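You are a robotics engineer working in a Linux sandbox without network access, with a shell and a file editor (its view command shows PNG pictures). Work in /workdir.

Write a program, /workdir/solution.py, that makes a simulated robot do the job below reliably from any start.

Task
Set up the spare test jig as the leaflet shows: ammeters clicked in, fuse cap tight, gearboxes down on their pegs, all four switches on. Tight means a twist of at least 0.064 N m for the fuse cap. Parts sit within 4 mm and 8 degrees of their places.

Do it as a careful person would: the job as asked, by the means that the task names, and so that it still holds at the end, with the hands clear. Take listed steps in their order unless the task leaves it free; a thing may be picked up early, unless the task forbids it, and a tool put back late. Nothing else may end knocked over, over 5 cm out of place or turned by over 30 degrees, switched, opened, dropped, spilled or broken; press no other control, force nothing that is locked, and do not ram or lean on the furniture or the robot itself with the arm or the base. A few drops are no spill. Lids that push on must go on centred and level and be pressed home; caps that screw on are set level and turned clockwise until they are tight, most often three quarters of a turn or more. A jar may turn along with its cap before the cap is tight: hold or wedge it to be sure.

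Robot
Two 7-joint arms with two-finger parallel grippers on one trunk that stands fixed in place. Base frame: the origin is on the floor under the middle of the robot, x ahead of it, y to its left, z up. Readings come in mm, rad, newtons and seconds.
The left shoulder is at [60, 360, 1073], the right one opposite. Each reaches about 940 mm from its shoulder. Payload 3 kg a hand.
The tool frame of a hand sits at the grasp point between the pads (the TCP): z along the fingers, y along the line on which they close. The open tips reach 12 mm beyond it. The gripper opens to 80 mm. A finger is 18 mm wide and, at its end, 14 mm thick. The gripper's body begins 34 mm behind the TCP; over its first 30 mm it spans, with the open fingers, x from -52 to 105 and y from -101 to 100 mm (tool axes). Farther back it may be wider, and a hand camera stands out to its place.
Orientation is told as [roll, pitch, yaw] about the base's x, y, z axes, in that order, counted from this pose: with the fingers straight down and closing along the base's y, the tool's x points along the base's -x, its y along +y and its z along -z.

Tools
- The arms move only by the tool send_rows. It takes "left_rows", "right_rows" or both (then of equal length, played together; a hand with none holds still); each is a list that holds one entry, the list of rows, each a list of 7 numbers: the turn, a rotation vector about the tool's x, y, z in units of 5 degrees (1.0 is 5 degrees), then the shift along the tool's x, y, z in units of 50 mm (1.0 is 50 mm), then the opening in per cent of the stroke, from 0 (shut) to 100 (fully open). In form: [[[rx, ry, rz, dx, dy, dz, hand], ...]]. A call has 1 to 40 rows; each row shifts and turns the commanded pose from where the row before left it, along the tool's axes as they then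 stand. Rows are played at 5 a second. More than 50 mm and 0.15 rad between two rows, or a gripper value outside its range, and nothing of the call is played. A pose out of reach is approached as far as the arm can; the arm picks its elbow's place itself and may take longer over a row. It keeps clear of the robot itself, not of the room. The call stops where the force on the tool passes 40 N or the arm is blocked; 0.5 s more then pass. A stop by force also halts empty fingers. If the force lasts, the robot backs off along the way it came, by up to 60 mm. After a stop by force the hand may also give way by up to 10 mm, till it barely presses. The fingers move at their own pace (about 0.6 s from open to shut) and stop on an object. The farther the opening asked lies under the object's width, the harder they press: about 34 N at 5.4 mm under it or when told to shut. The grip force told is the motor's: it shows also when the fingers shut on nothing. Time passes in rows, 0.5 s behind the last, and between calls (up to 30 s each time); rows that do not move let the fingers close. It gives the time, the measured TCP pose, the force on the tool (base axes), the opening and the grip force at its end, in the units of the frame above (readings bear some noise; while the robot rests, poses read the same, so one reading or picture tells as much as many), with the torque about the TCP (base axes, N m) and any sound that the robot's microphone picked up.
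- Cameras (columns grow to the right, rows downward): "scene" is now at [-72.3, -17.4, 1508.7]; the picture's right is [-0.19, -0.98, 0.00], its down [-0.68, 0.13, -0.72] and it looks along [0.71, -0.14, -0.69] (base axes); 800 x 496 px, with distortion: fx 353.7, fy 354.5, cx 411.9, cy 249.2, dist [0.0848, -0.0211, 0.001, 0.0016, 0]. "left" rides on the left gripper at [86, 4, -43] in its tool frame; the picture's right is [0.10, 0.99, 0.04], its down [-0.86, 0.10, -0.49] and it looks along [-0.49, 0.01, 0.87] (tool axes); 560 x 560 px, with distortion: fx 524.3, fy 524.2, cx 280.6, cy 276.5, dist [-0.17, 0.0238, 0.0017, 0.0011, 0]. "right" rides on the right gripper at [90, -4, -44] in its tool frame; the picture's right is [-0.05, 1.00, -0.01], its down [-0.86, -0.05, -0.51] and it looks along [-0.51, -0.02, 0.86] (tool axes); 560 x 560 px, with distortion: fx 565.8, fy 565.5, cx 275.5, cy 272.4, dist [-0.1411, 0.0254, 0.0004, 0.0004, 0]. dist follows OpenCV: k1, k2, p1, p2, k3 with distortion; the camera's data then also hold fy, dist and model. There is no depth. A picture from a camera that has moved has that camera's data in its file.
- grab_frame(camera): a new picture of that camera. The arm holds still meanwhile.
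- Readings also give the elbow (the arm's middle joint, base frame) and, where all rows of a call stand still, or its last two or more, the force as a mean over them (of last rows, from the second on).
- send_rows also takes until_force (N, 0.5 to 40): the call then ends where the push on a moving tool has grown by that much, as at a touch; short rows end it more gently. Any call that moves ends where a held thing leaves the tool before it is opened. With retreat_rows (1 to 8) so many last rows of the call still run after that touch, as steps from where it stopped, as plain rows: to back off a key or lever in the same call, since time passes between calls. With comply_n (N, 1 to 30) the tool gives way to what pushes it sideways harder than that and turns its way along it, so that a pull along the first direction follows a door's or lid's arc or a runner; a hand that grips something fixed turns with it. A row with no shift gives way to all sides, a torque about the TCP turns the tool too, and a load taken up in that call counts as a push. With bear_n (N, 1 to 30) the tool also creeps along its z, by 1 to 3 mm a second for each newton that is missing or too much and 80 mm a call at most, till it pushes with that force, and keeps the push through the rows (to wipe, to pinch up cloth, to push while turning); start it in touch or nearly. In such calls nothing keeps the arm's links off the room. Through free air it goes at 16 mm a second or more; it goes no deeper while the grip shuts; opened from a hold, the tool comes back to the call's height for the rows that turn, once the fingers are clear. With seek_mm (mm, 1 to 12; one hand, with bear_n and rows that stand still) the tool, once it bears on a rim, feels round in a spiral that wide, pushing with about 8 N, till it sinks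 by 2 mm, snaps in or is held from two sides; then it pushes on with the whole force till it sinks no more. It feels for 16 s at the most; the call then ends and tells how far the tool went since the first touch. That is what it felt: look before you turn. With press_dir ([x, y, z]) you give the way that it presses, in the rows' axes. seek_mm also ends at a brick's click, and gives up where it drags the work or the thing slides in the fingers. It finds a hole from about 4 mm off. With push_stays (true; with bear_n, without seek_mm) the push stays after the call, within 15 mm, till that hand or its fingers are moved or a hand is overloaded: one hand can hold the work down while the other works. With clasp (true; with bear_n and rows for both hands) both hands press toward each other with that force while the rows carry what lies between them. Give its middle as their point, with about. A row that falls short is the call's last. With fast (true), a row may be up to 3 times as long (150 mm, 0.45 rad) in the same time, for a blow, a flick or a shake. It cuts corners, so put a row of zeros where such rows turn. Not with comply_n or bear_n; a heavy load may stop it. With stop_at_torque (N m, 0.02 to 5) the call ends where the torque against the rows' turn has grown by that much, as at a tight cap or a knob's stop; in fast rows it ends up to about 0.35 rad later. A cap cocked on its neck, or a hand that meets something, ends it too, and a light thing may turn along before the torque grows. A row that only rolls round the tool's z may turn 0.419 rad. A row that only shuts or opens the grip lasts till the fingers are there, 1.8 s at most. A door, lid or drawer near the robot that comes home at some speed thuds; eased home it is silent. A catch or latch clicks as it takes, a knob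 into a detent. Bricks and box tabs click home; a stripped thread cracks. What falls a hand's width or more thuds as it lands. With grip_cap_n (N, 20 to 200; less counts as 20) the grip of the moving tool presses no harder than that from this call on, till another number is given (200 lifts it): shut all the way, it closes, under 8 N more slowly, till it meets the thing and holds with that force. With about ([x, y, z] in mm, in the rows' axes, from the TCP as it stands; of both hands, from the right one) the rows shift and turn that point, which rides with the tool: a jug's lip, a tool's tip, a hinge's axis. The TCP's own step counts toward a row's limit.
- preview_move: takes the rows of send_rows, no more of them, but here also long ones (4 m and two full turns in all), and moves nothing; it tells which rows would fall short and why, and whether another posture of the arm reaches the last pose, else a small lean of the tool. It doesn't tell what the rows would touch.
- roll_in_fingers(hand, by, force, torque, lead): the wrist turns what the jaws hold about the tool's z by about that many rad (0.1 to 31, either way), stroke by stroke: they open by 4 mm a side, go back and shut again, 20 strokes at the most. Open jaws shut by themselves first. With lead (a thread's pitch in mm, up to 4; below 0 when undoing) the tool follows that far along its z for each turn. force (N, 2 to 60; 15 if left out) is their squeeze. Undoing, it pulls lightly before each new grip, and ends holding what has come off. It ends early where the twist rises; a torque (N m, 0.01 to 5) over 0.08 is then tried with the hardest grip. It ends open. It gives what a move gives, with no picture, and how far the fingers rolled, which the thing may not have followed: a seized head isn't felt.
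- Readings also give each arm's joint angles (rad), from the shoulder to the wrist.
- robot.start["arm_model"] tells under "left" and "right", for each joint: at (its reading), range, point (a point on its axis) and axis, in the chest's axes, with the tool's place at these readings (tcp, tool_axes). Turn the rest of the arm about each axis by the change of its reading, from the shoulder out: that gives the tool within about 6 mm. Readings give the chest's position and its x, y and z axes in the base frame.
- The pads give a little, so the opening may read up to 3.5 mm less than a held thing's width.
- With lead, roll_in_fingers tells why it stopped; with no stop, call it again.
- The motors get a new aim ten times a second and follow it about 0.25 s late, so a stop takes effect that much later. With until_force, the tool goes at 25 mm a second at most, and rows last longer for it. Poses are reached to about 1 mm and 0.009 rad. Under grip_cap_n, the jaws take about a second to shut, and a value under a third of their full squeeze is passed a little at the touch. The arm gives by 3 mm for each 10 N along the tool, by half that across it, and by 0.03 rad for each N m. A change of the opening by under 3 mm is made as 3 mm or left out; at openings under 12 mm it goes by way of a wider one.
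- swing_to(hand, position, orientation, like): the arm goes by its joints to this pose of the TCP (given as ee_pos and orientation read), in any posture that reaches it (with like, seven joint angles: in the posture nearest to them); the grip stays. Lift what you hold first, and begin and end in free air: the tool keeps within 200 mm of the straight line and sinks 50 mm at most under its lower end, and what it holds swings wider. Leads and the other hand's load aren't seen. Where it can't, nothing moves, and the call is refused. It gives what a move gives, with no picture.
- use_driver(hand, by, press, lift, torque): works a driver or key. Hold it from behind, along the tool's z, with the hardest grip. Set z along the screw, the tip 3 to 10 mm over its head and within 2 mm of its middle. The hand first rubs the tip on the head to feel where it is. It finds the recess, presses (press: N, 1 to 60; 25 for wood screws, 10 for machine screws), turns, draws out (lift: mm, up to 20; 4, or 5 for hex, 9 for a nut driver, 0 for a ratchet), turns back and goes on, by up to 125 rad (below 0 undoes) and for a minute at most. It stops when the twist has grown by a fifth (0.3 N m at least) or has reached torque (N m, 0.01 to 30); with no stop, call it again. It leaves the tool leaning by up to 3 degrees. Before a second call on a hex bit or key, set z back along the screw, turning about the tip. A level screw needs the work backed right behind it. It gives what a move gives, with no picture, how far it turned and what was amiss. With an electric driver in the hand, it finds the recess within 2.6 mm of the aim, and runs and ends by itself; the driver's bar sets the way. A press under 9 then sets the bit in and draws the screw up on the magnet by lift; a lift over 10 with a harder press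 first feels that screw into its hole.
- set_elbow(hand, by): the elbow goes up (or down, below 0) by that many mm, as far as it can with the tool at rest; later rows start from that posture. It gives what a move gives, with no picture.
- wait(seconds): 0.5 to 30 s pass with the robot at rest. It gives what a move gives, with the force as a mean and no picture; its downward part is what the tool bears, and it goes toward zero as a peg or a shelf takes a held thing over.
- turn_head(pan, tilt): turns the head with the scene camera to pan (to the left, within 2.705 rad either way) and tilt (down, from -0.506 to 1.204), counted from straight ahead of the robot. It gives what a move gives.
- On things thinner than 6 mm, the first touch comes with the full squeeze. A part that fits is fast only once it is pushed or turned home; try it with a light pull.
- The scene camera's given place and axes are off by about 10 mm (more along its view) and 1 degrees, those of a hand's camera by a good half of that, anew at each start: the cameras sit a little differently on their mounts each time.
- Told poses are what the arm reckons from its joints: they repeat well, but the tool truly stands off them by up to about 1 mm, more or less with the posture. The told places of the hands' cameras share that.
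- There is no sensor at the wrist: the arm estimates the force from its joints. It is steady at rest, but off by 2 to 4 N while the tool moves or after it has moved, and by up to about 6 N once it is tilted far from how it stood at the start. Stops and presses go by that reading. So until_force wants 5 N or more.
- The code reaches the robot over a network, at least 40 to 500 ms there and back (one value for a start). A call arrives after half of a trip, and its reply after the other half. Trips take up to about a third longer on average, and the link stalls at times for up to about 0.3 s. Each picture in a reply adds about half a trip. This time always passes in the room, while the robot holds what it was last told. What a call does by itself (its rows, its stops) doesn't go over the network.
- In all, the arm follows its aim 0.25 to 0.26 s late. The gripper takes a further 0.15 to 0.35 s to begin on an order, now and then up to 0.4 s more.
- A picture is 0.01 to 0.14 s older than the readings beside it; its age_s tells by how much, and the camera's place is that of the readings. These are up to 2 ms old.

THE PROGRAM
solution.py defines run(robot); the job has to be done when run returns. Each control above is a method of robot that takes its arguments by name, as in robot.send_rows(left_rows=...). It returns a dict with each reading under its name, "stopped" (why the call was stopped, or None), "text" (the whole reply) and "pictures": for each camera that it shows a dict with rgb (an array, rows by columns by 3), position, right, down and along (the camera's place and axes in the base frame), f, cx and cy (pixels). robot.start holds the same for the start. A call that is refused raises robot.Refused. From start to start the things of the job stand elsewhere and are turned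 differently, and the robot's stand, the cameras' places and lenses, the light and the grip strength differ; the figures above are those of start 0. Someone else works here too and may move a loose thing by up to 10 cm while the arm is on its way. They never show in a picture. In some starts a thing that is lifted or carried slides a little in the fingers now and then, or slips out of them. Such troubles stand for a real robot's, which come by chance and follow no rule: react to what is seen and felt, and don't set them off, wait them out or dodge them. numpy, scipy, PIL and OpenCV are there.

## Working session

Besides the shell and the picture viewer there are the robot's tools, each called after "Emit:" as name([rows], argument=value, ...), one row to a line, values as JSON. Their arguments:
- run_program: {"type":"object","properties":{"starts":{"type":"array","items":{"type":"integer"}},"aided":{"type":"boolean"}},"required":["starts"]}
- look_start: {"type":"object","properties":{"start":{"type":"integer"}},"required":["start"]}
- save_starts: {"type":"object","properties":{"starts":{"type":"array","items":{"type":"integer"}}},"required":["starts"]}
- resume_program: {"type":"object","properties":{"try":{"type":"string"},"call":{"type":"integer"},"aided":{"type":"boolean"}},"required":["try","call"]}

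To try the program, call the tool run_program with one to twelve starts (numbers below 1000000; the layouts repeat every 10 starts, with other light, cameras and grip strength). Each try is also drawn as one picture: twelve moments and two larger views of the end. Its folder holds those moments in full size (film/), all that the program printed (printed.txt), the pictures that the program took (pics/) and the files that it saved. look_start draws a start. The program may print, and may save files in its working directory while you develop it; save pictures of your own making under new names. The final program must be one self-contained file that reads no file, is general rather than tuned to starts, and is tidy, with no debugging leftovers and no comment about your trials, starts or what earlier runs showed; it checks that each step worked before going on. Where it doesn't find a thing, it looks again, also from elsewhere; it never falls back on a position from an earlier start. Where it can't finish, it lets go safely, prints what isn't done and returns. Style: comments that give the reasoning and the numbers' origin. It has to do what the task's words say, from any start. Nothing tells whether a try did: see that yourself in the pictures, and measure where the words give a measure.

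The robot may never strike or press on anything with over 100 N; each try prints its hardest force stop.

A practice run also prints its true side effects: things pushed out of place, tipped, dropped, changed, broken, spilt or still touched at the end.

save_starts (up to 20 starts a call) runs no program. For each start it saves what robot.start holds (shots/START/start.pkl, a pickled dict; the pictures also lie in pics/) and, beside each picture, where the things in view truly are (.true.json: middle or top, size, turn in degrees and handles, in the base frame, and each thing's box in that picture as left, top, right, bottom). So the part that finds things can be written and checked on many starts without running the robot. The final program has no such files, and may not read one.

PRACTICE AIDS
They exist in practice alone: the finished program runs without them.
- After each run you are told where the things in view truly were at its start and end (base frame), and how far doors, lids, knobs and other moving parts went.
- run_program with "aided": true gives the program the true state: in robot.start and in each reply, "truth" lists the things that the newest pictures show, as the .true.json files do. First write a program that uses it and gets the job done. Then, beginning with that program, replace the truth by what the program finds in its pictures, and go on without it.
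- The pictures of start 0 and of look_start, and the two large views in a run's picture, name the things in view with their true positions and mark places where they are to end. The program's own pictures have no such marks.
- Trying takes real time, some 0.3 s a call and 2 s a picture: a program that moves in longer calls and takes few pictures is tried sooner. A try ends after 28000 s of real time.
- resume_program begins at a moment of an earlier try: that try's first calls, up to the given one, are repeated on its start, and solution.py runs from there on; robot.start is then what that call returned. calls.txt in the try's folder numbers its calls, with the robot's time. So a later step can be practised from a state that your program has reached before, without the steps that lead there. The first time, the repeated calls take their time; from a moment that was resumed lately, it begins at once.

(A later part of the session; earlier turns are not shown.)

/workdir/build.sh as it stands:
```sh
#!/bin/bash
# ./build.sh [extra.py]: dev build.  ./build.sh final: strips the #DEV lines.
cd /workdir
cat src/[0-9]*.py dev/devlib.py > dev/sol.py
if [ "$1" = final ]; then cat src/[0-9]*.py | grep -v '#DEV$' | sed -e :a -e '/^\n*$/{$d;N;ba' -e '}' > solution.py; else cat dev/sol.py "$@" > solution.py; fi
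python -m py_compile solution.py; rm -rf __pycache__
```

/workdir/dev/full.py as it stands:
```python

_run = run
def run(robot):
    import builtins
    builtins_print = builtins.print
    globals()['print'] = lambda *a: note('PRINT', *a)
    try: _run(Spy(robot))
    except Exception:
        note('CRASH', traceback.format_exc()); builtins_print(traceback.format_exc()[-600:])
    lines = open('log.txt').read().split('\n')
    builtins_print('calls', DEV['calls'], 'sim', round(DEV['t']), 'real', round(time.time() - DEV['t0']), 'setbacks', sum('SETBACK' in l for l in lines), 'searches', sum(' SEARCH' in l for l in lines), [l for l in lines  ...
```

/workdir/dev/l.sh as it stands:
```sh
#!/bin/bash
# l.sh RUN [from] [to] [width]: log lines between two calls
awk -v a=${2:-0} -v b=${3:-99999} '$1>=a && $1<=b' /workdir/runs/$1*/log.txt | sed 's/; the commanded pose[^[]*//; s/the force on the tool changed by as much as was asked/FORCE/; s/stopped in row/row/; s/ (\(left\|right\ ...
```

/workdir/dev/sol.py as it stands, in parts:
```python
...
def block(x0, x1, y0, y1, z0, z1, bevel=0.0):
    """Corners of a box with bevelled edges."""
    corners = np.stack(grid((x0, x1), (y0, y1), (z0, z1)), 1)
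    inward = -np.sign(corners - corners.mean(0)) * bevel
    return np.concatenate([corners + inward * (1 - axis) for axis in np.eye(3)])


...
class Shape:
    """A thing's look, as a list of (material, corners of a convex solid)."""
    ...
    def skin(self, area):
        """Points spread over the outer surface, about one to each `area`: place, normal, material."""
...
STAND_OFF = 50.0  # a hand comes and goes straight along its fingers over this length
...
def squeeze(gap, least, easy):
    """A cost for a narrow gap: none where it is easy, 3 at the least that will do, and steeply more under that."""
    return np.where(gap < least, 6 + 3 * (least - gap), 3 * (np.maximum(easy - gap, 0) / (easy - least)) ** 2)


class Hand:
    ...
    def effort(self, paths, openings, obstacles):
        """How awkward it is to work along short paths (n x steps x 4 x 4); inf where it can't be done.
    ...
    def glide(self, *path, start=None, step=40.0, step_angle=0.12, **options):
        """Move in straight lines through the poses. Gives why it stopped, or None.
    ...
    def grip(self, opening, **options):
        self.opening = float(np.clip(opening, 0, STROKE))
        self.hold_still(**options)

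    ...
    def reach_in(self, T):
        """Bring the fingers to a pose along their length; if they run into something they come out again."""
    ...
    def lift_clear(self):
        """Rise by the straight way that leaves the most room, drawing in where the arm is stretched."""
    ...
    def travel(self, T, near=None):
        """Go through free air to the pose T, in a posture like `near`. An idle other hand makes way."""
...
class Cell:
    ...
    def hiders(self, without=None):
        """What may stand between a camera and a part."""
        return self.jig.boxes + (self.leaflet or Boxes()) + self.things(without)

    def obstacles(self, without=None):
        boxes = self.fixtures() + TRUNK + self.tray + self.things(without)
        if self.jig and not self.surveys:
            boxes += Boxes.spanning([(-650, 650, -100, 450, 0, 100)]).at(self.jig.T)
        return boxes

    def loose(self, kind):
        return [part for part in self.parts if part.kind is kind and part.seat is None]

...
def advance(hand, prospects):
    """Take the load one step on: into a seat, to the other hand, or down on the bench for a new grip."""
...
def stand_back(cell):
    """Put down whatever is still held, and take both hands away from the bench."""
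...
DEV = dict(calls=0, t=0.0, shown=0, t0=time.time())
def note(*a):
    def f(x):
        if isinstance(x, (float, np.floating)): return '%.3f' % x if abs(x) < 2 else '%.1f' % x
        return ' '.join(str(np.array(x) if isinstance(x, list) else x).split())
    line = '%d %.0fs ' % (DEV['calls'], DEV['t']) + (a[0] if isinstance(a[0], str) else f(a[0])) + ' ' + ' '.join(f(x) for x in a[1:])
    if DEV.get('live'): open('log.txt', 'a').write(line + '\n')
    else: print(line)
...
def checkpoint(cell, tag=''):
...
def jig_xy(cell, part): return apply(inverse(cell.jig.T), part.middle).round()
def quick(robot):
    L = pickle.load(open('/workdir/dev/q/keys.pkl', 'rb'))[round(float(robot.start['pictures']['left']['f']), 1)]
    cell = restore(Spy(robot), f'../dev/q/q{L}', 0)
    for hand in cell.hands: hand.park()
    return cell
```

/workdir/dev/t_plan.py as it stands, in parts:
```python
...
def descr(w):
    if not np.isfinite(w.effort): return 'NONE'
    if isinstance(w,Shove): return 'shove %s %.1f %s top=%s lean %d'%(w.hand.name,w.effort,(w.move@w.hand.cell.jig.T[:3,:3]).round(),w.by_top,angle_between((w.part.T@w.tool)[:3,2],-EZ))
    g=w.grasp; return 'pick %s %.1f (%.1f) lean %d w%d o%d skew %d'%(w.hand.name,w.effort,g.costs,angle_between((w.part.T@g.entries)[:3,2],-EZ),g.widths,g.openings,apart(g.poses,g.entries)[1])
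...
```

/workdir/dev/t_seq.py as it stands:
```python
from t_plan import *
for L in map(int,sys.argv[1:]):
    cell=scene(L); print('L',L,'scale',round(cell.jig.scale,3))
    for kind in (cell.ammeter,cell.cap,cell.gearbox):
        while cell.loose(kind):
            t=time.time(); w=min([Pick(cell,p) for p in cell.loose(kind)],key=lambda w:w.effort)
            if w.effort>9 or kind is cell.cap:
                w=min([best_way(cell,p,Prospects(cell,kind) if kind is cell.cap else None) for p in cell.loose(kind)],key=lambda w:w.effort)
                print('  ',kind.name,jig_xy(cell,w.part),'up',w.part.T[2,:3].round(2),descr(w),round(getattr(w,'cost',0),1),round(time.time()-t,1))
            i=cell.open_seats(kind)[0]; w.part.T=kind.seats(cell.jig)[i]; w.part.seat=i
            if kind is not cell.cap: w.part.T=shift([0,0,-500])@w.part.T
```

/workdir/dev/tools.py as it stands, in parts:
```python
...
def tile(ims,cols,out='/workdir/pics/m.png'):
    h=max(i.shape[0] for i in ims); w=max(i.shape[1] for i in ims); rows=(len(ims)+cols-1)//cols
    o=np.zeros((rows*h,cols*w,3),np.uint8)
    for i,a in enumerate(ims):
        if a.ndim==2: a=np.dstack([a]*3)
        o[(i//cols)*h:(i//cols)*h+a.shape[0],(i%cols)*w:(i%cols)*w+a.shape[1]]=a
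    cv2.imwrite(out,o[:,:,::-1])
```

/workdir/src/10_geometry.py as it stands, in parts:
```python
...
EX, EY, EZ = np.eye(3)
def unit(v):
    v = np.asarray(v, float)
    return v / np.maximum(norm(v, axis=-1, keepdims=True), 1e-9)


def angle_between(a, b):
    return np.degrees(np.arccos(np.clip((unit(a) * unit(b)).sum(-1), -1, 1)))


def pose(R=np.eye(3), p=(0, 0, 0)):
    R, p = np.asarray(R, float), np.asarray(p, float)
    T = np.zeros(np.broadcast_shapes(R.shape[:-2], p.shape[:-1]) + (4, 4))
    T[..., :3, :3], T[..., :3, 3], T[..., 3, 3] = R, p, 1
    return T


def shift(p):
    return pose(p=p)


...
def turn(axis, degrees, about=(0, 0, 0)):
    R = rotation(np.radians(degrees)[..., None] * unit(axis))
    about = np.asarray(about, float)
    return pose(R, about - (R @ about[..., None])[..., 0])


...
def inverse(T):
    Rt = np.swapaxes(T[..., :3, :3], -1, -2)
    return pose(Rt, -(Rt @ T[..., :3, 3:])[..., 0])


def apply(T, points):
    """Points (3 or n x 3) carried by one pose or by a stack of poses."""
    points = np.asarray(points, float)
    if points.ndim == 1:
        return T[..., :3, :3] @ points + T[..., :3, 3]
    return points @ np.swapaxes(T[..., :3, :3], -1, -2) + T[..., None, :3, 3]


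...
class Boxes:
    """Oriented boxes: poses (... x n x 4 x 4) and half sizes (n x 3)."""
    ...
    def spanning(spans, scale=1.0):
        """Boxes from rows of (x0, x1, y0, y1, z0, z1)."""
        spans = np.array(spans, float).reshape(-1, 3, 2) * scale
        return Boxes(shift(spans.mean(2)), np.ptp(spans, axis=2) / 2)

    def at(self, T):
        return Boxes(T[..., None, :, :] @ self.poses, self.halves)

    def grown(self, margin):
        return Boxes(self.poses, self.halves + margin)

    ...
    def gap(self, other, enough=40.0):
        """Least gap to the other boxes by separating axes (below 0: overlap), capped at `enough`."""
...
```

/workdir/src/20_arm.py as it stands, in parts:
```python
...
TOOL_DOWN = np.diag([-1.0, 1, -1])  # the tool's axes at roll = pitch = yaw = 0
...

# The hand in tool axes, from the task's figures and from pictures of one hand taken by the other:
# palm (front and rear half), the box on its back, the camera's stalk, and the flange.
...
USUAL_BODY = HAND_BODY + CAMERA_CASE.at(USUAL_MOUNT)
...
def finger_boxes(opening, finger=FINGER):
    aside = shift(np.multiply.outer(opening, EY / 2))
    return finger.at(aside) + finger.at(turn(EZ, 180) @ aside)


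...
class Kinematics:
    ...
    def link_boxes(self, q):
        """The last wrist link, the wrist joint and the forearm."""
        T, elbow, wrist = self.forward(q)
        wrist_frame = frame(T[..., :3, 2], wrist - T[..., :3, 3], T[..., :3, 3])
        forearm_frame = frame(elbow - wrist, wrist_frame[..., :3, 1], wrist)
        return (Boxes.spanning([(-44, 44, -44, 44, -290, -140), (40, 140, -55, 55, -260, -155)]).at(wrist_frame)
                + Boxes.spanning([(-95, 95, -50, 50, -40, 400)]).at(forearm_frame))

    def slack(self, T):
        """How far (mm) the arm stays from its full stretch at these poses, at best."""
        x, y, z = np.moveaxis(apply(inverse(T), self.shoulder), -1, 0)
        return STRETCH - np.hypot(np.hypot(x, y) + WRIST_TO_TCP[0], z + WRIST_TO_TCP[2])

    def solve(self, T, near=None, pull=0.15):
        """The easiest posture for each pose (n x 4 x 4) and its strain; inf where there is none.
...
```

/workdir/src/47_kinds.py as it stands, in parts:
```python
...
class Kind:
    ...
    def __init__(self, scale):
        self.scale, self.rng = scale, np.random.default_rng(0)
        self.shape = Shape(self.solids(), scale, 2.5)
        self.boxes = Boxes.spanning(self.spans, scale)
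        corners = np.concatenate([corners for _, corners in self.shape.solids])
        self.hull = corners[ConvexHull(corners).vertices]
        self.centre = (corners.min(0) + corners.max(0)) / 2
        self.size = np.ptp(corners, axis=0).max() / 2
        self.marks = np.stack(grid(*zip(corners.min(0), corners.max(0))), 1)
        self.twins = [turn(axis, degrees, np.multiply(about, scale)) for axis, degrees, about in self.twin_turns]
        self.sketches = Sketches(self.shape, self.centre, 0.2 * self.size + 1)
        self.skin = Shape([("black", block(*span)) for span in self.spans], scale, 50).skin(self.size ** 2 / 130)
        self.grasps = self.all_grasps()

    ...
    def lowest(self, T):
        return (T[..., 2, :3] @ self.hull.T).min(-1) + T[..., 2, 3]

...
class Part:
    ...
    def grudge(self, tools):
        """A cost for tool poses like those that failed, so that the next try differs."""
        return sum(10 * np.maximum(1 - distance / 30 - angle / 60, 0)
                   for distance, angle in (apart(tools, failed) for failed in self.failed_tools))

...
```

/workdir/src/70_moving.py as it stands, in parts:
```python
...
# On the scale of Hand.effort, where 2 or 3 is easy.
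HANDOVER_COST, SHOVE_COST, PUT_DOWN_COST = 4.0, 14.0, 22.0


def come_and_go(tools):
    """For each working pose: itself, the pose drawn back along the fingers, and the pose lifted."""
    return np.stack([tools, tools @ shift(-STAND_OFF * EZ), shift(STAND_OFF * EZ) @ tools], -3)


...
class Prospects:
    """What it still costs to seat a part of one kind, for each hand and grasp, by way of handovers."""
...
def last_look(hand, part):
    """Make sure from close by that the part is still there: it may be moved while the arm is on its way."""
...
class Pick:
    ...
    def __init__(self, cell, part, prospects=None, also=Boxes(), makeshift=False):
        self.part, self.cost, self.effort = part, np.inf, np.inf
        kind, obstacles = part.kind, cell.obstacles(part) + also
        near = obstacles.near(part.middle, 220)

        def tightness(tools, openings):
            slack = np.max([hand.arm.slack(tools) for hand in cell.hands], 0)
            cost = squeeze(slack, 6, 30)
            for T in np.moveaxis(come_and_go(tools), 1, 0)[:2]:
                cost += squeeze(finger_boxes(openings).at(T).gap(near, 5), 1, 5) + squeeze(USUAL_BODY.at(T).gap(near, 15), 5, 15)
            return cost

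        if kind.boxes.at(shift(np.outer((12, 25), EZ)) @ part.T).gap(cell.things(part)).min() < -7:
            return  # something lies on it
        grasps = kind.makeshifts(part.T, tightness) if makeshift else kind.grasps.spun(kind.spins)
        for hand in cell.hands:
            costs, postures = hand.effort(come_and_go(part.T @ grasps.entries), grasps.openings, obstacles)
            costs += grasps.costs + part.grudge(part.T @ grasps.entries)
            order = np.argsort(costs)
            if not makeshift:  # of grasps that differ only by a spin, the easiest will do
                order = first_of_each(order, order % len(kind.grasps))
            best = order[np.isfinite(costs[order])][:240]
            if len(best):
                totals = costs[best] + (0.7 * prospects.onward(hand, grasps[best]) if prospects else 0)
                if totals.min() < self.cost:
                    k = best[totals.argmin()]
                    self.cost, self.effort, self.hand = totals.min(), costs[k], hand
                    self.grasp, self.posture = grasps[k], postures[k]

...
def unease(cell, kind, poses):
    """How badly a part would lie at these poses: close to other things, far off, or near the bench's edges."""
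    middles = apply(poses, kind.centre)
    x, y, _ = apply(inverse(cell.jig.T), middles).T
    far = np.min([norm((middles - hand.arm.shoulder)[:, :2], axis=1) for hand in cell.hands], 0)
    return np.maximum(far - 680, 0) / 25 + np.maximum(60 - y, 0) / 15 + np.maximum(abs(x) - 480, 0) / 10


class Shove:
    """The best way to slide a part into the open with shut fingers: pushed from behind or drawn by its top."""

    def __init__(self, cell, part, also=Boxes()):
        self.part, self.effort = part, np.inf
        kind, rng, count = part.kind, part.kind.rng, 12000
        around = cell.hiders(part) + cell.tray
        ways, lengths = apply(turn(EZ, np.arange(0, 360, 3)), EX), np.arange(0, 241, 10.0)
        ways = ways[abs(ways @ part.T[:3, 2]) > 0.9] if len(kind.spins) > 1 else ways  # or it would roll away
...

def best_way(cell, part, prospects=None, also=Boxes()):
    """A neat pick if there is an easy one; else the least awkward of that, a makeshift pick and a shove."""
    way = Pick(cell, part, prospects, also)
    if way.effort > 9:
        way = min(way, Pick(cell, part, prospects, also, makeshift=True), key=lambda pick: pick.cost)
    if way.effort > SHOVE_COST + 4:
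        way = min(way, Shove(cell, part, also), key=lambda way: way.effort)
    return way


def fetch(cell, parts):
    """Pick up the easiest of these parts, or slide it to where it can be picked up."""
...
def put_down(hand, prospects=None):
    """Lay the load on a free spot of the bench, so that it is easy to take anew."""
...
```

```bash
cd /workdir && python - <<'EOF'
p='src/20_arm.py'; s=open(p).read()
s=s.replace('''        return (Boxes.spanning([(-44, 44, -44, 44, -290, -140), (40, 140, -55, 55, -260, -155)]).at(wrist_frame)
                + Boxes.spanning([(-95, 95, -50, 50, -40, 400)]).at(forearm_frame))''','''        return WRIST_LINKS.at(wrist_frame) + FOREARM_LINK.at(forearm_frame)''')
s=s.replace('''        """The last wrist link, the wrist joint and the forearm."""
''','')
s=s.replace('''# The hand in tool axes,''','''# The last link and the round wrist joint (z along the tool, x toward the joint), and the forearm from that joint on.
WRIST_LINKS = Boxes.spanning([(-44, 44, -44, 44, -290, -140), (40, 138, -55, 55, -237, -177), (40, 118, -55, 55, -257, -157)])
FOREARM_LINK = Boxes.spanning([(-95, 95, -50, 50, -25, 400)])
# The hand in tool axes,''')
open(p,'w').write(s)

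p='src/47_kinds.py'; s=open(p).read()
s=s.replace('''        self.skin = Shape([("black", block(*span)) for span in self.spans], scale, 50).skin(self.size ** 2 / 130)
''','''        blocks = Shape([("black", block(*span)) for span in self.spans], scale, 4.0)
        self.edges, self.skin = blocks.points, blocks.skin(self.size ** 2 / 130)
''')
open(p,'w').write(s)

p='src/70_moving.py'; s=open(p).read()
a=s.index('        def tightness(tools, openings):'); b=s.index('        if kind.boxes.at(shift(np.outer((12, 25)')
s=s[:a]+'''        def tightness(tools, openings):
            cost = squeeze(np.max([hand.arm.slack(tools) for hand in cell.hands], 0), 4, 10)
            for T in (tools, tools @ shift(-STAND_OFF * EZ)):
                cost += squeeze(finger_boxes(openings).at(T).gap(near, 5), 1, 5)
                cost += squeeze(USUAL_BODY.at(T).gap(near, 15), 4, 15)
            arm_cost, hopeful = np.full(len(tools), 40.0), cost < 30
            for hand in cell.hands:
                q, strain = hand.arm.solve(tools[hopeful])
                strain += squeeze(hand.arm.link_boxes(q).gap(obstacles), 10, 40)
                arm_cost[hopeful] = np.minimum(arm_cost[hopeful], strain)
            return cost + arm_cost

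'''+s[b:]
a=s.index('class Shove:'); b=s.index('def best_way(')
s=s[:a]+'''def slides(cell, part, count):
    """Ways to slide a part into the open, pushed from behind or drawn by its top.

    Gives for each: the spot touched, the side it is touched from, the track from there on, and a cost.
    """
    kind, rng = part.kind, part.kind.rng
    on_bench = kind.lowest(part.T) < cell.jig.bench + 2.5
    around = cell.hiders(part) + (cell.tray.grown([-5, -5, 30]) if on_bench else Boxes())
    ways, lengths = apply(turn(EZ, np.arange(0, 360, 3)), EX), np.arange(0, 161, 10.0)
    poses = (shift(ways[:, None] * lengths[:, None]) @ part.T).reshape(-1, 4, 4)
    gaps = kind.boxes.at(poses).gap(around, 60).reshape(-1, len(lengths))
    costs = unease(cell, kind, poses).reshape(gaps.shape) - 1.5 * np.sqrt(np.maximum(gaps, 0)) + lengths / 60
    gains = np.where(np.minimum.accumulate(gaps, 1) > np.minimum(gaps[:, :1], 2) - 3, costs[:, :1] - costs, 0)
    if len(kind.spins) > 1:  # a round part would roll away sideways
        gains[abs(ways @ part.T[:3, 2]) < 0.9] = 0
    i, j = np.unravel_index(rng.choice(np.flatnonzero(gains >= 0.5 * gains.max()), count), gains.shape)
    points, normals = apply(part.T, kind.skin[0]), kind.skin[1] @ part.T[:3, :3].T
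    from_middle = (points - part.middle) * [1, 1, 0] / kind.size
    off_line = abs(np.cross(EZ, ways) @ from_middle.T)
    # Pressed onto the holder or the tray, a part would take them along.
    top = (normals[:, 2] > 0.7) & (points[:, 2] > points[:, 2].max() - 3) & (norm(from_middle, axis=1) < 0.6) & on_bench
    touchable = top | (ways @ normals.T < -0.8) & (off_line < 0.35) & kind.passable
    k = np.array([rng.choice(np.flatnonzero(row)) if row.any() else 0 for row in touchable[i]])
    costs = gains.max() - gains[i, j] + 3 * ~top[k] + 4 * off_line[i, k]
    return (points[k], np.where(top[k, None], EZ, normals[k]), (ways[i] * lengths[j, None])[:, None] * TRACK_SHARES,
            np.where(touchable[i, k] & (gains[i, j] > 1), costs, np.inf))


def rightings(cell, part, count):
    """The same for standing a leaning gearbox up: its top edge is pushed along the arc about its foot."""
    kind, rng, up = part.kind, part.kind.rng, part.T[:3, 2]
    tilt, axis = angle_between(up, EZ), unit(np.cross(up, EZ) + 1e-6)
    way, points = np.cross(axis, EZ), apply(part.T, kind.edges)
    asides = np.linspace(-0.6, 0.6, 25) * kind.size
    in_lane = abs((points - part.middle) @ axis - asides[:, None]) < 12
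    lanes = rng.choice(len(asides), count)
    spots = points[np.where(in_lane, points @ way, np.inf).argmin(1)][lanes]
    arcs = apply(turn(axis, tilt * np.linspace(0, 1, len(TRACK_SHARES)), points[points[:, 2].argmin()]), spots)
    raised = rng.uniform(0, 8, count)  # the tips then reach less far under the edge
    costs = abs(asides[lanes]) / 10 + raised / 3 + (0 if kind is cell.gearbox and 22 < tilt < 70 else np.inf)
    return spots + np.outer(raised, EZ), np.tile(-way, (count, 1)), np.swapaxes(arcs - spots, 0, 1) + 5 * way, costs


class Shove:
    """The best way to move a part with shut fingers so that it can be picked up."""

    def __init__(self, cell, part, also=Boxes()):
        self.part, self.effort = part, np.inf
        rng, boxes = part.kind.rng, part.kind.boxes.at(part.T)
        options = [np.concatenate(pair) for pair in zip(slides(cell, part, 10000), rightings(cell, part, 10000))]
        spots, facing, tracks, costs = (field[np.isfinite(options[-1])] for field in options)
        leans = 55 * rng.random(len(spots)) ** 1.5
        tools = (turn(apply(turn(EZ, rng.uniform(0, 360, len(spots))), EX), leans)
                 @ turn(EZ, rng.uniform(0, 360, len(spots))) @ pose(TOOL_DOWN))
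        # The shut tips are a block; the middle of its leading face, edge or corner stops 3 mm short of the spot.
        toward, tips = -(facing[:, None] @ tools[:, :3, :3])[:, 0], np.array([9, 14, 11.5])
        leading = np.clip(toward / 0.3, -1, 1) * tips
        back = ((abs(toward) * tips - toward * leading).sum(1) + 3)[:, None] * facing
        tools = shift(spots + back) @ tools @ shift(-leading)
        costs[finger_boxes(0).at(shift(2 * EZ - 8 * facing) @ tools).gap(boxes, 1) > -1] = np.inf  # it would miss
        paths = np.concatenate([come_and_go(tools), shift(tracks) @ tools[:, None]], 1)
        for hand in cell.hands:
            efforts, postures = hand.effort(paths, 0, cell.obstacles(part) + also)
            efforts += SHOVE_COST + costs + leans / 20 + part.grudge(tools)
            efforts[(finger_boxes(0) + hand.body).at(paths[:, :2]).gap(boxes).min(1) < 1] = np.inf
            if efforts.min(initial=np.inf) < self.effort:
                n = efforts.argmin()
                self.effort, self.hand, self.posture = efforts[n], hand, postures[n]
                self.tool, self.track, self.by_top = inverse(part.T) @ tools[n], tracks[n], facing[n, 2] == 1

    def carry_out(self):
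        hand, part = self.hand, self.part
        note("SHOVE", part.kind.name, jig_xy(hand.cell, part), hand.name, self.effort, self.track[-1], self.by_top, (part.T @ self.tool)[:3, 2])  #DEV
        part.failed_tools.append(part.T @ self.tool)
        hand.grip(0)
        hand.travel(part.T @ self.tool @ shift(-STAND_OFF * EZ), self.posture)
        last_look(hand, part)
        hand.reach_in(part.T @ self.tool)
        start = hand.tool
        if self.by_top:  # the rubber tips hold better on the part than the part does on the bench
            hand.glide(shift(-12 * EZ) @ start, step=2, until_force=6)
            hand.glide(hand.tool, hand.tool, *shift(self.track) @ hand.tool, step=6.5, bear_n=6, press_dir=hand.downward)
        else:
            hand.glide(*shift(self.track) @ start, step=4, until_force=10)
        part.T = shift((hand.tool - start)[:3, 3] * [1, 1, 0]) @ part.T
        hand.lift_clear()


'''+s[b:]
s=s.replace('''HANDOVER_COST, SHOVE_COST, PUT_DOWN_COST = 4.0, 14.0, 22.0
''','''HANDOVER_COST, SHOVE_COST, PUT_DOWN_COST = 4.0, 14.0, 22.0
TRACK_SHARES = np.linspace(0.2, 1, 5)[:, None]  # the points along a shove at which the hand's room is checked
''')
open(p,'w').write(s)
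EOF
sed -i 's/(w.move@w.hand/(w.track[-1]@w.hand/' dev/t_plan.py; ./build.sh dev/full.py; cd dev; ./par.sh t_seq.py
```

```text
L 0 scale 0.988
   fuse cap [305. 128.  15.] up [-0.02  1.    0.01] pick right 6.7 (2.0) lean 1 w36 o46 skew 0 22.1 7.4
   gearbox [-228.  106.   39.] up [0.72 0.17 0.67] NONE inf 6.6
L 1 scale 1.013
   fuse cap [267.  61.  10.] up [-0.04  1.   -0.01] pick right 13.7 (8.2) lean 20 w20 o32 skew 13 16.6 15.6
   gearbox [-228.   50.   44.] up [ 0.28 -0.01  0.96] pick left 8.8 (6.6) lean 22 w28 o51 skew 16 8.8 13.2
   gearbox [-434.  261.   40.] up [-0.01  0.    1.  ] pick left 12.1 (5.3) lean 30 w28 o54 skew 21 12.1 8.1
   gearbox [-165.  280.   39.] up [-0.01  0.    1.  ] pick left 20.6 (8.8) lean 25 w28 o49 skew 23 20.6 5.1
L 2 scale 1.052
   fuse cap [245. -35.  11.] up [0.14 0.99 0.  ] pick right 11.9 (8.0) lean 11 w38 o55 skew 1 27.3 20.6
   gearbox [-265.  286.   41.] up [-0.    0.01  1.  ] pick left 12.8 (6.0) lean 26 w29 o55 skew 25 12.8 5.9
   gearbox [-467.  263.   40.] up [ 0.01 -0.    1.  ] pick left 15.8 (8.4) lean 35 w30 o52 skew 21 15.8 1.9
L 3 scale 1.065
   ammeter [172. 283.  17.] up [ 0.02 -1.   -0.02] pick right 17.5 (6.6) lean 5 w62 o72 skew 1 17.5 7.8
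   ammeter [ 92. 300.  26.] up [0.01 0.77 0.63] pick right 28.2 (9.2) lean 30 w68 o80 skew 8 28.2 3.5
   fuse cap [533.  45.  11.] up [ 0.01  1.   -0.01] pick right 3.4 (0.5) lean 10 w22 o32 skew 0 6.3 7.3
   gearbox [-190.  265.   41.] up [0.   0.01 1.  ] pick left 9.5 (4.6) lean 12 w29 o50 skew 18 9.5 3.2
L 4 scale 1.08
   fuse cap [411. 136.  17.] up [-0.24  0.97  0.04] pick right 7.2 (2.0) lean 4 w39 o49 skew 0 22.6 6.1
   gearbox [-228.   64.   48.] up [-0.17  0.1   0.98] pick left 8.1 (5.8) lean 22 w30 o51 skew 23 8.1 3.6
L 5 scale 0.927
   fuse cap [395.  -2.   9.] up [ 0.01  1.   -0.02] pick right 5.8 (1.5) lean 11 w19 o29 skew 0 8.6 5.9
   gearbox [-199.  260.   36.] up [-0.01  0.    1.  ] pick right 9.7 (0.3) lean 19 w25 o35 skew 0 9.7 3.2
L 6 scale 0.934
   ammeter [472. 272.  18.] up [0.12 0.99 0.04] pick right 10.4 (2.0) lean 43 w54 o64 skew 0 10.4 4.1
   fuse cap [397. 264.   9.] up [0.22 0.98 0.01] pick right 21.9 (11.0) lean 38 w34 o46 skew 9 37.3 13.1
L 7 scale 1.006
   fuse cap [340. 377.  11.] up [ 0.06  1.   -0.02] pick right 15.3 (2.5) lean 41 w20 o30 skew 0 17.6 12.8
   gearbox [-150.  268.   39.] up [0.01 0.01 1.  ] pick left 12.1 (4.9) lean 33 w28 o48 skew 15 12.1 3.9
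L 8 scale 1.082
   fuse cap [502.  79.  19.] up [ 0.   -0.01 -1.  ] pick right 4.4 (1.9) lean 19 w22 o32 skew 0 24.7 8.4
   gearbox [-444.  189.   42.] up [-0.01 -0.    1.  ] pick left 12.4 (6.1) lean 31 w30 o54 skew 25 12.4 6.1
   gearbox [-240.  246.   43.] up [ 0. -0.  1.] pick left 14.4 (7.5) lean 14 w31 o41 skew 3 14.4 2.9
L 9 scale 1.055
   ammeter [401. 395.  15.] up [-0.02  1.    0.01] pick right 9.9 (2.0) lean 21 w61 o71 skew 0 9.9 8.1
   fuse cap [244. 296.  11.] up [ 0.18  0.98 -0.01] pick right 6.3 (1.5) lean 30 w21 o31 skew 0 9.2 9.4
   gearbox [-241.  170.   43.] up [ 0.64 -0.    0.77] shove left 20.5 [ 23. -66.   0.] top=True lean 5 0 8.7
```

```bash
cd /workdir && python - <<'EOF'
p='src/47_kinds.py'; s=open(p).read()
s=s.replace('''        blocks = Shape([("black", block(*span)) for span in self.spans], scale, 4.0)
        self.edges, self.skin = blocks.points, blocks.skin(self.size ** 2 / 130)
''','''        self.skin = Shape([("black", block(*span)) for span in self.spans], scale, 50).skin(self.size ** 2 / 130)
''')
open(p,'w').write(s)
p='src/70_moving.py'; s=open(p).read()
a=s.index('def slides('); 
s=s[:a]+'''def tips_to(spots, facing, tools):
    """The tools shifted so that the leading face, edge or corner of the shut tips is 3 mm short of each spot."""
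    toward, tips = -(facing[:, None] @ tools[:, :3, :3])[:, 0], np.array([9, 14, 11.5])
    leading = np.clip(toward / 0.3, -1, 1) * tips
    back = (abs(toward) * tips - toward * leading).sum(1) + 3
    return shift(spots + back[:, None] * facing) @ tools @ shift(-leading)


'''+s[a:]
s=s.replace("Gives for each: the spot touched, the side it is touched from, the track from there on, and a cost.","Gives for each the first tool pose, the track from there on, whether it bears down, and a cost.")
a=s.index('    costs = gains.max() - gains[i, j] + 3 * ~top[k]'); b=s.index('        paths = np.concatenate([come_and_go(tools), shift(tracks)')
s=s[:a]+'''    leans, (bearings, yaws) = rng.uniform(0, 55, count), rng.uniform(0, 360, (2, count))
    tools = turn(apply(turn(EZ, bearings), EX), leans) @ turn(EZ, yaws) @ pose(TOOL_DOWN)
    costs = gains.max() - gains[i, j] + 3 * ~top[k] + 4 * off_line[i, k] + leans / 20
    return (tips_to(points[k], np.where(top[k, None], EZ, normals[k]), tools),
            np.linspace(0, ways[i] * lengths[j, None], TRACK_POINTS + 1, axis=1)[:, 1:], top[k],
            np.where(touchable[i, k] & (gains[i, j] > 1), costs, np.inf))


def rightings(part, count):
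    """The same for standing a leaning gearbox up: the tips lead its top along the arc about its foot's low edge."""
    kind, rng, up = part.kind, part.kind.rng, part.T[:3, 2]
    low_side, axis = -np.sign(part.T[2, 0]), part.T[:3, 1]
    spots = apply(part.T, kind.scale * rng.uniform([0, -5, 76.5], [11, 28, 76.5], (count, 3)) * [low_side, 1, 1])
    turns = turn(axis, np.linspace(0, 90 - angle_between(part.T[:3, 0], EZ), TRACK_POINTS),
                 apply(part.T, kind.scale * 13.1 * low_side * EX))
    # The hand leans the way it goes, so that the same edge of the tips stays the lowest.
    ahead, aside, yaws = rng.uniform([0, -30, 0], [30, 30, 360], (count, 3)).T
    tools = turn(axis, -low_side * ahead) @ turn(np.cross(axis, EZ), aside) @ turn(EZ, yaws) @ pose(TOOL_DOWN)
    tracks = np.swapaxes(apply(turns, spots - 1.5 * up) - (spots + 3 * up), 0, 1)
    return tips_to(spots, np.tile(up, (count, 1)), tools), tracks, np.zeros(count, bool), (ahead + abs(aside)) / 20


class Shove:
    """The best way to move a part with shut fingers so that it can be picked up."""

    def __init__(self, cell, part, also=Boxes()):
        self.part, self.effort = part, np.inf
        leaning = part.kind is cell.gearbox and abs(part.T[2, 0]) > 0.35 and part.T[2, 2] > 0.45
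        options = rightings(part, 3000) if leaning else slides(cell, part, 12000)
        tools, tracks, bearing, costs = (field[np.isfinite(options[-1])] for field in options)
'''+s[b:]
s=s.replace("efforts += SHOVE_COST + costs + leans / 20 + part.grudge(tools)","efforts += SHOVE_COST + costs + part.grudge(tools)")
s=s.replace(".at(paths[:, :2]).gap(boxes).min(1) < 1]",".at(paths[:, :2]).gap(part.kind.boxes.at(part.T)).min(1) < 1]")
s=s.replace("self.tool, self.track, self.by_top = inverse(part.T) @ tools[n], tracks[n], facing[n, 2] == 1","self.tool, self.track, self.by_top = inverse(part.T) @ tools[n], tracks[n], bearing[n]")
s=s.replace("TRACK_SHARES = np.linspace(0.2, 1, 5)[:, None]  # the points along a shove at which the hand's room is checked","TRACK_POINTS = 6  # along a shove")
s=s.replace("step=4, until_force=10)\n        part.T","step=4, until_force=14)\n        part.T")
open(p,'w').write(s)
EOF
cat > dev/e14.py <<'EOF'

def run(robot):
    cell = quick(robot)
    L = {0.99: 0, 1.06: 3, 1.07: 3}.get(round(cell.jig.scale, 2), 9) if abs(cell.jig.scale - 1.055) > 0.003 else 9
    kind = cell.ammeter if L == 3 else cell.gearbox
    try:
      for xy in {0: [(-228, 106)], 9: [(-241, 170)], 3: [(172, 283), (92, 300)]}[L]:
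        for _ in range(5):
            part = min(cell.loose(kind), key=lambda p: norm(jig_xy(cell, p)[:2] - xy))
            try: checkpoint(cell); fetch(cell, [part])
            except Setback as e: note('SETBACK', e)
            if cell.carrier: break
        for _ in range(4):
            if cell.carrier:
                try: checkpoint(cell); put_down(cell.carrier, Prospects(cell, kind)) if L == 3 else advance(cell.carrier, Prospects(cell, kind))
                except Setback as e: note('SETBACK', e)
    finally: stand_back(cell)
EOF
./build.sh dev/e14.py; cd dev; python t_seq.py 0 9 | grep gearb
```

```text
   gearbox [-228.  106.   39.] up [0.72 0.17 0.67] shove left 20.2 [-59.  -9.  13.] top=False lean 25 0 3.8
   gearbox [-241.  170.   43.] up [ 0.64 -0.    0.77] shove left 18.9 [-55.  -3.   9.] top=False lean 15 0 4.5
```

Emit:
run_program(starts=[0,9,3], aided=true)

```text
start 0: the program ran to its end; ended at 119 s after 47 calls; force stops 0; side effects: none; picture: runs/029_start0/film.png
truly, at the start (base frame, mm): yellow gearbox middle [750.0, 218.0, 781.0], turned -119.0 degrees; yellow gearbox middle [774.0, 51.0, 775.0], turned 77.0 degrees; yellow gearbox middle [897.0, 95.0, 781.0], turned -100.0 degrees; yellow gearbox middle [872.0, 258.0, 775.0], turned 30.0 degrees; plug-in ammeter middle [699.0, -716.0, 750.0], turned 81.0 degrees; plug-in ammeter middle [564.0, -665.0, 750.0], turned -173.0 degrees; plug-in ammeter middle [692.0, -411.0, 753.0], turned -100.0 degrees; plug-in ammeter middle [494.0, -526.0, 750.0], turned -23.0 degrees; fuse cap middle [675.0, -472.0, 752.0], turned 13.0 degrees; spare jig first switch middle [652.0, 11.0, 799.0], turned to -0.0 degrees (shut 0.0, open 32.0); spare jig fourth switch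 middle [585.0, -278.0, 799.0], turned to -0.0 degrees (shut 0.0, open 32.0); spare jig second switch middle [630.0, -85.0, 799.0], turned to -0.0 degrees (shut 0.0, open 32.0); spare jig third switch middle [608.0, -182.0, 799.0], turned to -0.0 degrees (shut 0.0, open 32.0); meter holder middle [669.0, -545.0, 751.0], turned -102.0 degrees
truly, at the end (base frame, mm): yellow gearbox middle [756.0, 231.0, 781.0], turned -117.0 degrees; yellow gearbox middle [752.0, 65.0, 758.0], turned 127.0 degrees; yellow gearbox middle [907.0, 112.0, 781.0], turned -98.0 degrees; yellow gearbox middle [872.0, 258.0, 775.0], turned 30.0 degrees; plug-in ammeter middle [699.0, -716.0, 750.0], turned 81.0 degrees; plug-in ammeter middle [564.0, -665.0, 750.0], turned -173.0 degrees; plug-in ammeter middle [692.0, -411.0, 753.0], turned -100.0 degrees; plug-in ammeter middle [494.0, -526.0, 750.0], turned -23.0 degrees; fuse cap middle [675.0, -472.0, 752.0], turned 13.0 degrees
truly, parts that move: spare jig first switch turns from 0 (shut) to 32 (open) degrees: -0 at the start, -0 to -0 on the way, -0 at the end; spare jig fourth switch turns from 0 (shut) to 32 (open) degrees: -0 at the start, -0 to -0 on the way, -0 at the end; spare jig second switch turns from 0 (shut) to 32 (open) degrees: -0 at the start, -0 to -0 on the way, -0 at the end; spare jig third switch turns from 0 (shut) to 32 (open) degrees: -0 at the start, -0 to -0 on the way, -0 at the end

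start 9: the program ran to its end; ended at 185 s after 87 calls; force stops 0; side effects: none; picture: runs/029_start9/film.png
truly, at the start (base frame, mm): yellow gearbox middle [821.0, 204.0, 789.0], turned 80.0 degrees; yellow gearbox middle [653.0, 339.0, 788.0], turned -171.0 degrees; yellow gearbox middle [728.0, 445.0, 788.0], turned -92.0 degrees; yellow gearbox middle [861.0, 420.0, 788.0], turned 74.0 degrees; plug-in ammeter middle [665.0, -537.0, 766.0], turned 103.0 degrees; plug-in ammeter middle [898.0, -472.0, 761.0], turned -178.0 degrees; plug-in ammeter middle [544.0, -494.0, 761.0], turned 76.0 degrees; plug-in ammeter middle [909.0, -377.0, 761.0], turned -4.0 degrees; fuse cap middle [835.0, -296.0, 757.0], turned 67.0 degrees; spare jig first switch middle [638.0, 175.0, 814.0], turned to -0.0 degrees (shut 0.0, open 32.0); spare jig fourth switch middle [567.0, -133.0, 814.0], turned to -0.0 degrees (shut 0.0, open 32.0); meter holder middle [720.0, -448.0, 762.0], turned -99.0 degrees; gearbox holder middle [813.0, 300.0, 753.0], turned -109.0 degrees
truly, at the end (base frame, mm): yellow gearbox middle [693.0, -124.0, 832.0], turned -102.0 degrees; yellow gearbox middle [653.0, 339.0, 788.0], turned -171.0 degrees; yellow gearbox middle [728.0, 445.0, 788.0], turned -92.0 degrees; yellow gearbox middle [861.0, 420.0, 788.0], turned 74.0 degrees; plug-in ammeter middle [665.0, -537.0, 766.0], turned 103.0 degrees; plug-in ammeter middle [898.0, -472.0, 761.0], turned -178.0 degrees; plug-in ammeter middle [544.0, -494.0, 761.0], turned 76.0 degrees; plug-in ammeter middle [909.0, -377.0, 761.0], turned -4.0 degrees; fuse cap middle [835.0, -296.0, 757.0], turned 67.0 degrees
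truly, parts that move: spare jig first switch turns from 0 (shut) to 32 (open) degrees: -0 at the start, -0 to -0 on the way, -0 at the end; spare jig fourth switch turns from 0 (shut) to 32 (open) degrees: -0 at the start, -0 to -0 on the way, -0 at the end; spare jig third switch turns from 0 (shut) to 32 (open) degrees: -0 at the start, -0 to -0 on the way, -0 at the end; spare jig second switch turns from 0 (shut) to 32 (open) degrees: -0 at the start, -0 to -0 on the way, -0 at the end

start 3: the program ran to its end; ended at 249 s after 100 calls; force stops 0; side effects: none; picture: runs/029_start3/film.png
truly, at the start (base frame, mm): yellow gearbox middle [733.0, 372.0, 784.0], turned 86.0 degrees; yellow gearbox middle [622.0, 433.0, 784.0], turned 25.0 degrees; yellow gearbox middle [907.0, 488.0, 779.0], turned 117.0 degrees; yellow gearbox middle [856.0, 265.0, 778.0], turned -171.0 degrees; plug-in ammeter middle [706.0, -317.0, 765.0], turned 92.0 degrees; plug-in ammeter middle [849.0, -98.0, 751.0], turned 172.0 degrees; plug-in ammeter middle [871.0, -20.0, 762.0], turned 86.0 degrees; plug-in ammeter middle [826.0, -225.0, 757.0], turned 151.0 degrees; fuse cap middle [585.0, -442.0, 747.0], turned 62.0 degrees; spare jig second switch middle [579.0, 159.0, 804.0], turned to -0.0 degrees (shut 0.0, open 32.0); spare jig first switch middle [587.0, 266.0, 804.0], turned to -0.0 degrees (shut 0.0, open 32.0); spare jig third switch middle [572.0, 53.0, 804.0], turned to -0.0 degrees (shut 0.0, open 32.0); meter holder middle [731.0, -305.0, 752.0], turned -88.0 degrees; gearbox holder middle [724.0, 417.0, 743.0], turned -94.0 degrees
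truly, at the end (base frame, mm): yellow gearbox middle [733.0, 372.0, 784.0], turned 86.0 degrees; yellow gearbox middle [622.0, 433.0, 784.0], turned 25.0 degrees; yellow gearbox middle [907.0, 488.0, 779.0], turned 117.0 degrees; yellow gearbox middle [856.0, 265.0, 778.0], turned -171.0 degrees; plug-in ammeter middle [706.0, -317.0, 765.0], turned 92.0 degrees; plug-in ammeter middle [667.0, -447.0, 751.0], turned -156.0 degrees; plug-in ammeter middle [552.0, -334.0, 751.0], turned -91.0 degrees; plug-in ammeter middle [826.0, -225.0, 757.0], turned 151.0 degrees; fuse cap middle [585.0, -442.0, 747.0], turned 62.0 degrees
truly, parts that move: spare jig second switch turns from 0 (shut) to 32 (open) degrees: -0 at the start, -0 to -0 on the way, -0 at the end; spare jig first switch turns from 0 (shut) to 32 (open) degrees: -0 at the start, -0 to -0 on the way, -0 at the end; spare jig third switch turns from 0 (shut) to 32 (open) degrees: -0 at the start, -0 to -0 on the way, -0 at the end
```

```bash
cd /workdir; for L in 0 9 3; do echo L$L; dev/l.sh 029_start$L 0 9999 170 | grep -v REFUSED; done
```

```text
L0
6 18s   review gearbox [-228. 106. 39.] 0.873 0.982
6 18s   review gearbox [-297. 217. 44.] 0.847 1.003
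6 18s SHOVE gearbox [-228. 106. 40.] left 20.1 [ 4.54 59.22 12.8 ] False [ 0.08 -0.33 -0.94]
9 27s   last look 0.858 234.6 0.426
11 31s   reach None [0.43 0.41 0.74] 0.209 [ 2.4 1.3 -1.1]
19 49s   review gearbox [-287. 98. 40.] -0.060 7.3
19 49s     searched 0.758 53.5
19 49s   review gearbox [-383. 45. 45.] 0.707 3.5
19 49s     searched 0.711 3.5
19 49s   review gearbox [-297. 216. 45.] 0.550 3.8
19 49s     searched 0.730 5.3
19 49s SHOVE gearbox [-235. 92. 37.] left 19.7 [11.81 63.91 19.7 ] False [-0.01 -0.35 -0.94]
22 60s   last look 0.687 238.6 0.730
24 64s   reach None [ 0.84 -0.46 -0.38] 0.086 [ 2.1 2.6 -1. ]
32 82s   review gearbox [-299. 89. 37.] -0.054 4.8
32 82s     searched 0.304 122.9
32 82s   review gearbox [-387. 46. 44.] 0.176 3.6
32 82s     searched 0.712 11.7
32 82s   review gearbox [-302. 218. 44.] 0.141 4.4
32 82s     searched 0.714 14.5
38 92s   seed gearbox [-248. 72.] 1.345 0.621
42 102s   review gearbox [-315. 222. 44.] 0.736 0.784
42 102s   review gearbox [-236. 82. 24.] 0.772 0.836
42 102s SETBACK no way to get at the gearbox
46 113s   review gearbox [-315. 222. 45.] 0.742 0.234
46 113s   review gearbox [-236. 82. 24.] 0.805 0.273
46 113s SETBACK no way to get at the gearbox
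L9
6 18s   review gearbox [-241. 170. 43.] 0.873 1.341
6 18s SHOVE gearbox [-241. 169. 44.] left 19.0 [ 9.71 54.36 6.42] False [ 0.04 -0.13 -0.99]
9 28s   last look 0.702 228.2 0.401
11 32s   reach None [-0.84 -0.14 -0.2 ] 0.345 [-0.5 -1.9 0.1]
18 46s   review gearbox [-295. 167. 44.] 0.131 3.5
18 46s     searched 0.449 89.9
24 54s   seed gearbox [-276. 164.] 1.395 0.575
28 65s   review gearbox [-267. 173. 22.] 0.832 2.6
28 65s SETBACK no way to get at the gearbox
32 78s   review gearbox [-267. 173. 24.] 0.842 0.171
32 78s SHOVE gearbox [-266. 173. 24.] left 23.8 [-60. 0. 0.] True [ 0.29 -0.02 -0.96]
35 88s   last look 0.735 215.7 0.885
37 92s   reach None [ 0.23 -0.09 -0.51] 0.412 [-2.7 -1.4 -0.3]
38 93s     > ['until_force'] row 6: FORCE
44 108s   review gearbox [-254. 117. 24.] 0.127 6.7
44 108s     searched 0.674 25.3
44 108s PICK gearbox [-273. 128. 25.] left 18.5 9.5 [[ 0. 0. 1. ] [-1. 0. 0. ] [ 8.44 50.64 38.4 ]] 76.8 80.0
48 119s   last look 0.718 205.8 1.568
50 123s   reach None [ 0.23 0.14 -0.25] 0.406 [-0.6 -1. 0.6]
51 125s   shut 76.3 76.8 31.8 [-0.9 -0.9 0.5]
52 127s options [inf inf inf inf] 12.9
52 127s   meeting [-54.72 132.15 215.44] 9.2
52 127s HANDOVER to right [[-1. 0. -0. ] [ 0. 0.34 0.94] [ 0. 8.44 13.71]] 27.6
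59 140s   load 1 0.814 1.260
61 145s   reach None [-0.31 0.46 0.26] 0.446 [0. 0.5 0.9]
65 148s   shut 27.3 27.6 32.2 [-0.3 -0.2 -0.3]
67 151s options [inf inf inf inf] 8.4
67 151s   meeting [ -9.5 97.55 302.82] 9.3
67 151s HANDOVER to left [[-1. -0. -0. ] [ 0. 0.17 -0.98] [ 0. 28.48 64.35]] 29.5
78 168s   load 1 0.874 1.526
80 172s   reach None [-0.07 -0.46 -0.14] 0.311 [-0.8 -0.7 -1.5]
81 173s   shut 29.4 29.5 31.6 [-1.2 -0.5 -0.8]
83 176s options [4.42 4.72 5.63 inf] 12.9
83 176s SEAT gearbox 0 left [ 0.17 -0.04 -0.98]
84 178s     > swing_to ['hand' 'position' 'orientation' 'like'] stopped: the held thing left the tool
84 178s SETBACK the gearbox slipped out of the fingers
L3
6 18s   review ammeter [172. 283. 17.] 0.843 1.523
6 18s   review ammeter [ 92. 300. 26.] 0.852 2.5
6 18s PICK ammeter [173. 282. 16.] right 26.9 20.7 [[ 0.06 -0.19 -0.98] [ -0.01 0.98 -0.19] [ 20.92 -15.2 30.85]] 62.0 80.0
9 26s   last look 0.914 84.1 0.506
11 30s   reach None [ 0.23 -0.04 0.16] 0.352 [ 0.1 -0.9 1.3]
12 32s   shut 62.4 62.0 39.9 [ 0. -1.6 1.1]
13 34s     > []  right hand out of reach, approached as far as the arm can: row 6 (row 6: the arm is stretched; short by 10.0 mm and 0.0 rad)
13 34s PUT DOWN [513.06 116.13 14.28] [ 0. -1. 0.] 21.4 9.5
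21 48s   load 2 0.752 7.4
21 48s     searched 0.752 0.510 7.4
22 53s     > ['until_force'] row 15: FORCE
30 70s   review ammeter [ 91. 301. 24.] 0.836 3.5
30 70s     searched 0.836 3.5
30 70s SHOVE ammeter [ 92. 300. 26.] right 35.8 [-9.95 -1.05 0. ] True [ 0.48 0.6 -0.64]
34 83s   last look 0.573 129.2 0.146
36 87s   reach None [-0.08 -0.15 -0.25] 0.201 [ 0.2 -0.3 0.5]
44 109s   review ammeter [ 94. 291. 26.] 0.451 3.7
44 109s     searched 0.814 22.7
44 109s SETBACK no way to get at the ammeter
48 124s SHOVE ammeter [ 92. 284. 20.] right 45.1 [ 1.57 -29.96 0. ] True [ 0.45 0.35 -0.82]
52 136s   last look 0.628 99.7 0.999
54 140s   reach None [ 0.3 -0.1 -0.68] 0.215 [-0.6 -0.7 1.7]
65 164s SHOVE ammeter [120. 288. 20.] right 33.2 [ -4.71 -89.88 0. ] True [ 0.48 0.2 -0.85]
68 173s   last look 0.670 107.8 0.411
70 177s   reach None [-0.38 0.33 -1.52] 0.434 [ 0.5 -0.5 0.9]
80 201s   review ammeter [299. 269. 23.] 0.832 2.2
80 201s   review ammeter [211. 291. 20.] 0.810 7.3
80 201s     searched 0.845 7.4
80 201s PICK ammeter [213. 291. 15.] right 21.2 15.7 [[-1. -0. 0.05] [ 0.02 -0.96 0.27] [-0.09 18.71 31.51]] 68.2 75.1
83 210s   last look 0.607 136.1 0.953
85 214s   reach None [ 0.48 -0.06 -0.14] 0.432 [ 0. -1.4 1.3]
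86 215s   shut 67.9 68.2 39.8 [-0.1 -0.3 0.2]
87 218s PUT DOWN [426.74 27.2 15.66] [0. 1. 0.] 19.1 9.2
94 233s   load 2 0.718 2.6
95 238s     > ['until_force'] row 16: FORCE
```

```bash
cd /workdir && ls runs/029_start0 runs/029_start0/film runs/029_start9 | head -70; cat dev/vm.py; sed -n 9,16p runs/029_start9/calls.txt | cut -c1-300
```

```text
runs/029_start0:
calls.txt
cp15.pkl
cp2.pkl
cp28.pkl
cp38.pkl
cp42.pkl
film
film.png
log.txt
pics
printed.txt
solution.py
start.pkl
v0006_review.jpg
v0009_last.jpg
v0019_review.jpg
v0022_last.jpg
v0032_review.jpg
v0042_review.jpg
v0046_review.jpg

runs/029_start0/film:
00_0s.png
01_6s.png
02_25s.png
03_31s.png
04_45s.png
05_56s.png
06_71s.png
07_79s.png
08_92s.png
09_98s.png
10_119s.png
11_119s.png

runs/029_start9:
calls.txt
cp14.pkl
cp2.pkl
cp24.pkl
cp28.pkl
cp40.pkl
cp52.pkl
cp67.pkl
cp83.pkl
film
film.png
log.txt
pics
printed.txt
solution.py
start.pkl
v0006_review.jpg
v0009_last.jpg
v0018_review.jpg
v0028_review.jpg
v0032_review.jpg
v0035_last.jpg
v0044_review.jpg
v0048_last.jpg
v0059_load.jpg
v0078_load.jpg
import sys,cv2,numpy as np
# vm.py cols size files: splits each file into square tiles and makes a montage
cols,size=int(sys.argv[1]),int(sys.argv[2]); T=[]
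for f in sys.argv[3:]:
    im=cv2.imread(f); h=im.shape[0]
    for i in range(max(1,im.shape[1]//h)): T.append(cv2.resize(im[:,i*h:(i+1)*h],(size,size),interpolation=cv2.INTER_AREA))
while len(T)%cols: T.append(T[0]*0)
cv2.imwrite('/workdir/pics/m.png',np.vstack([np.hstack(T[i:i+cols]) for i in range(0,len(T),cols)]))
9 28.1 s grab_frame
10 29.0 s send_rows
11 31.6 s send_rows
12 32.4 s send_rows
13 36.4 s send_rows
14 38.4 s send_rows
15 43.6 s swing_to
16 43.7 s grab_frame
```

```bash
cd /workdir && python dev/vm.py 4 330 runs/029_start0/v0006_review.jpg runs/029_start0/v0019_review.jpg runs/029_start0/v0042_review.jpg runs/029_start9/v0006_review.jpg runs/029_start9/v0018_review.jpg runs/029_start9/v0044_review.jpg
```

```text
(no output)
```

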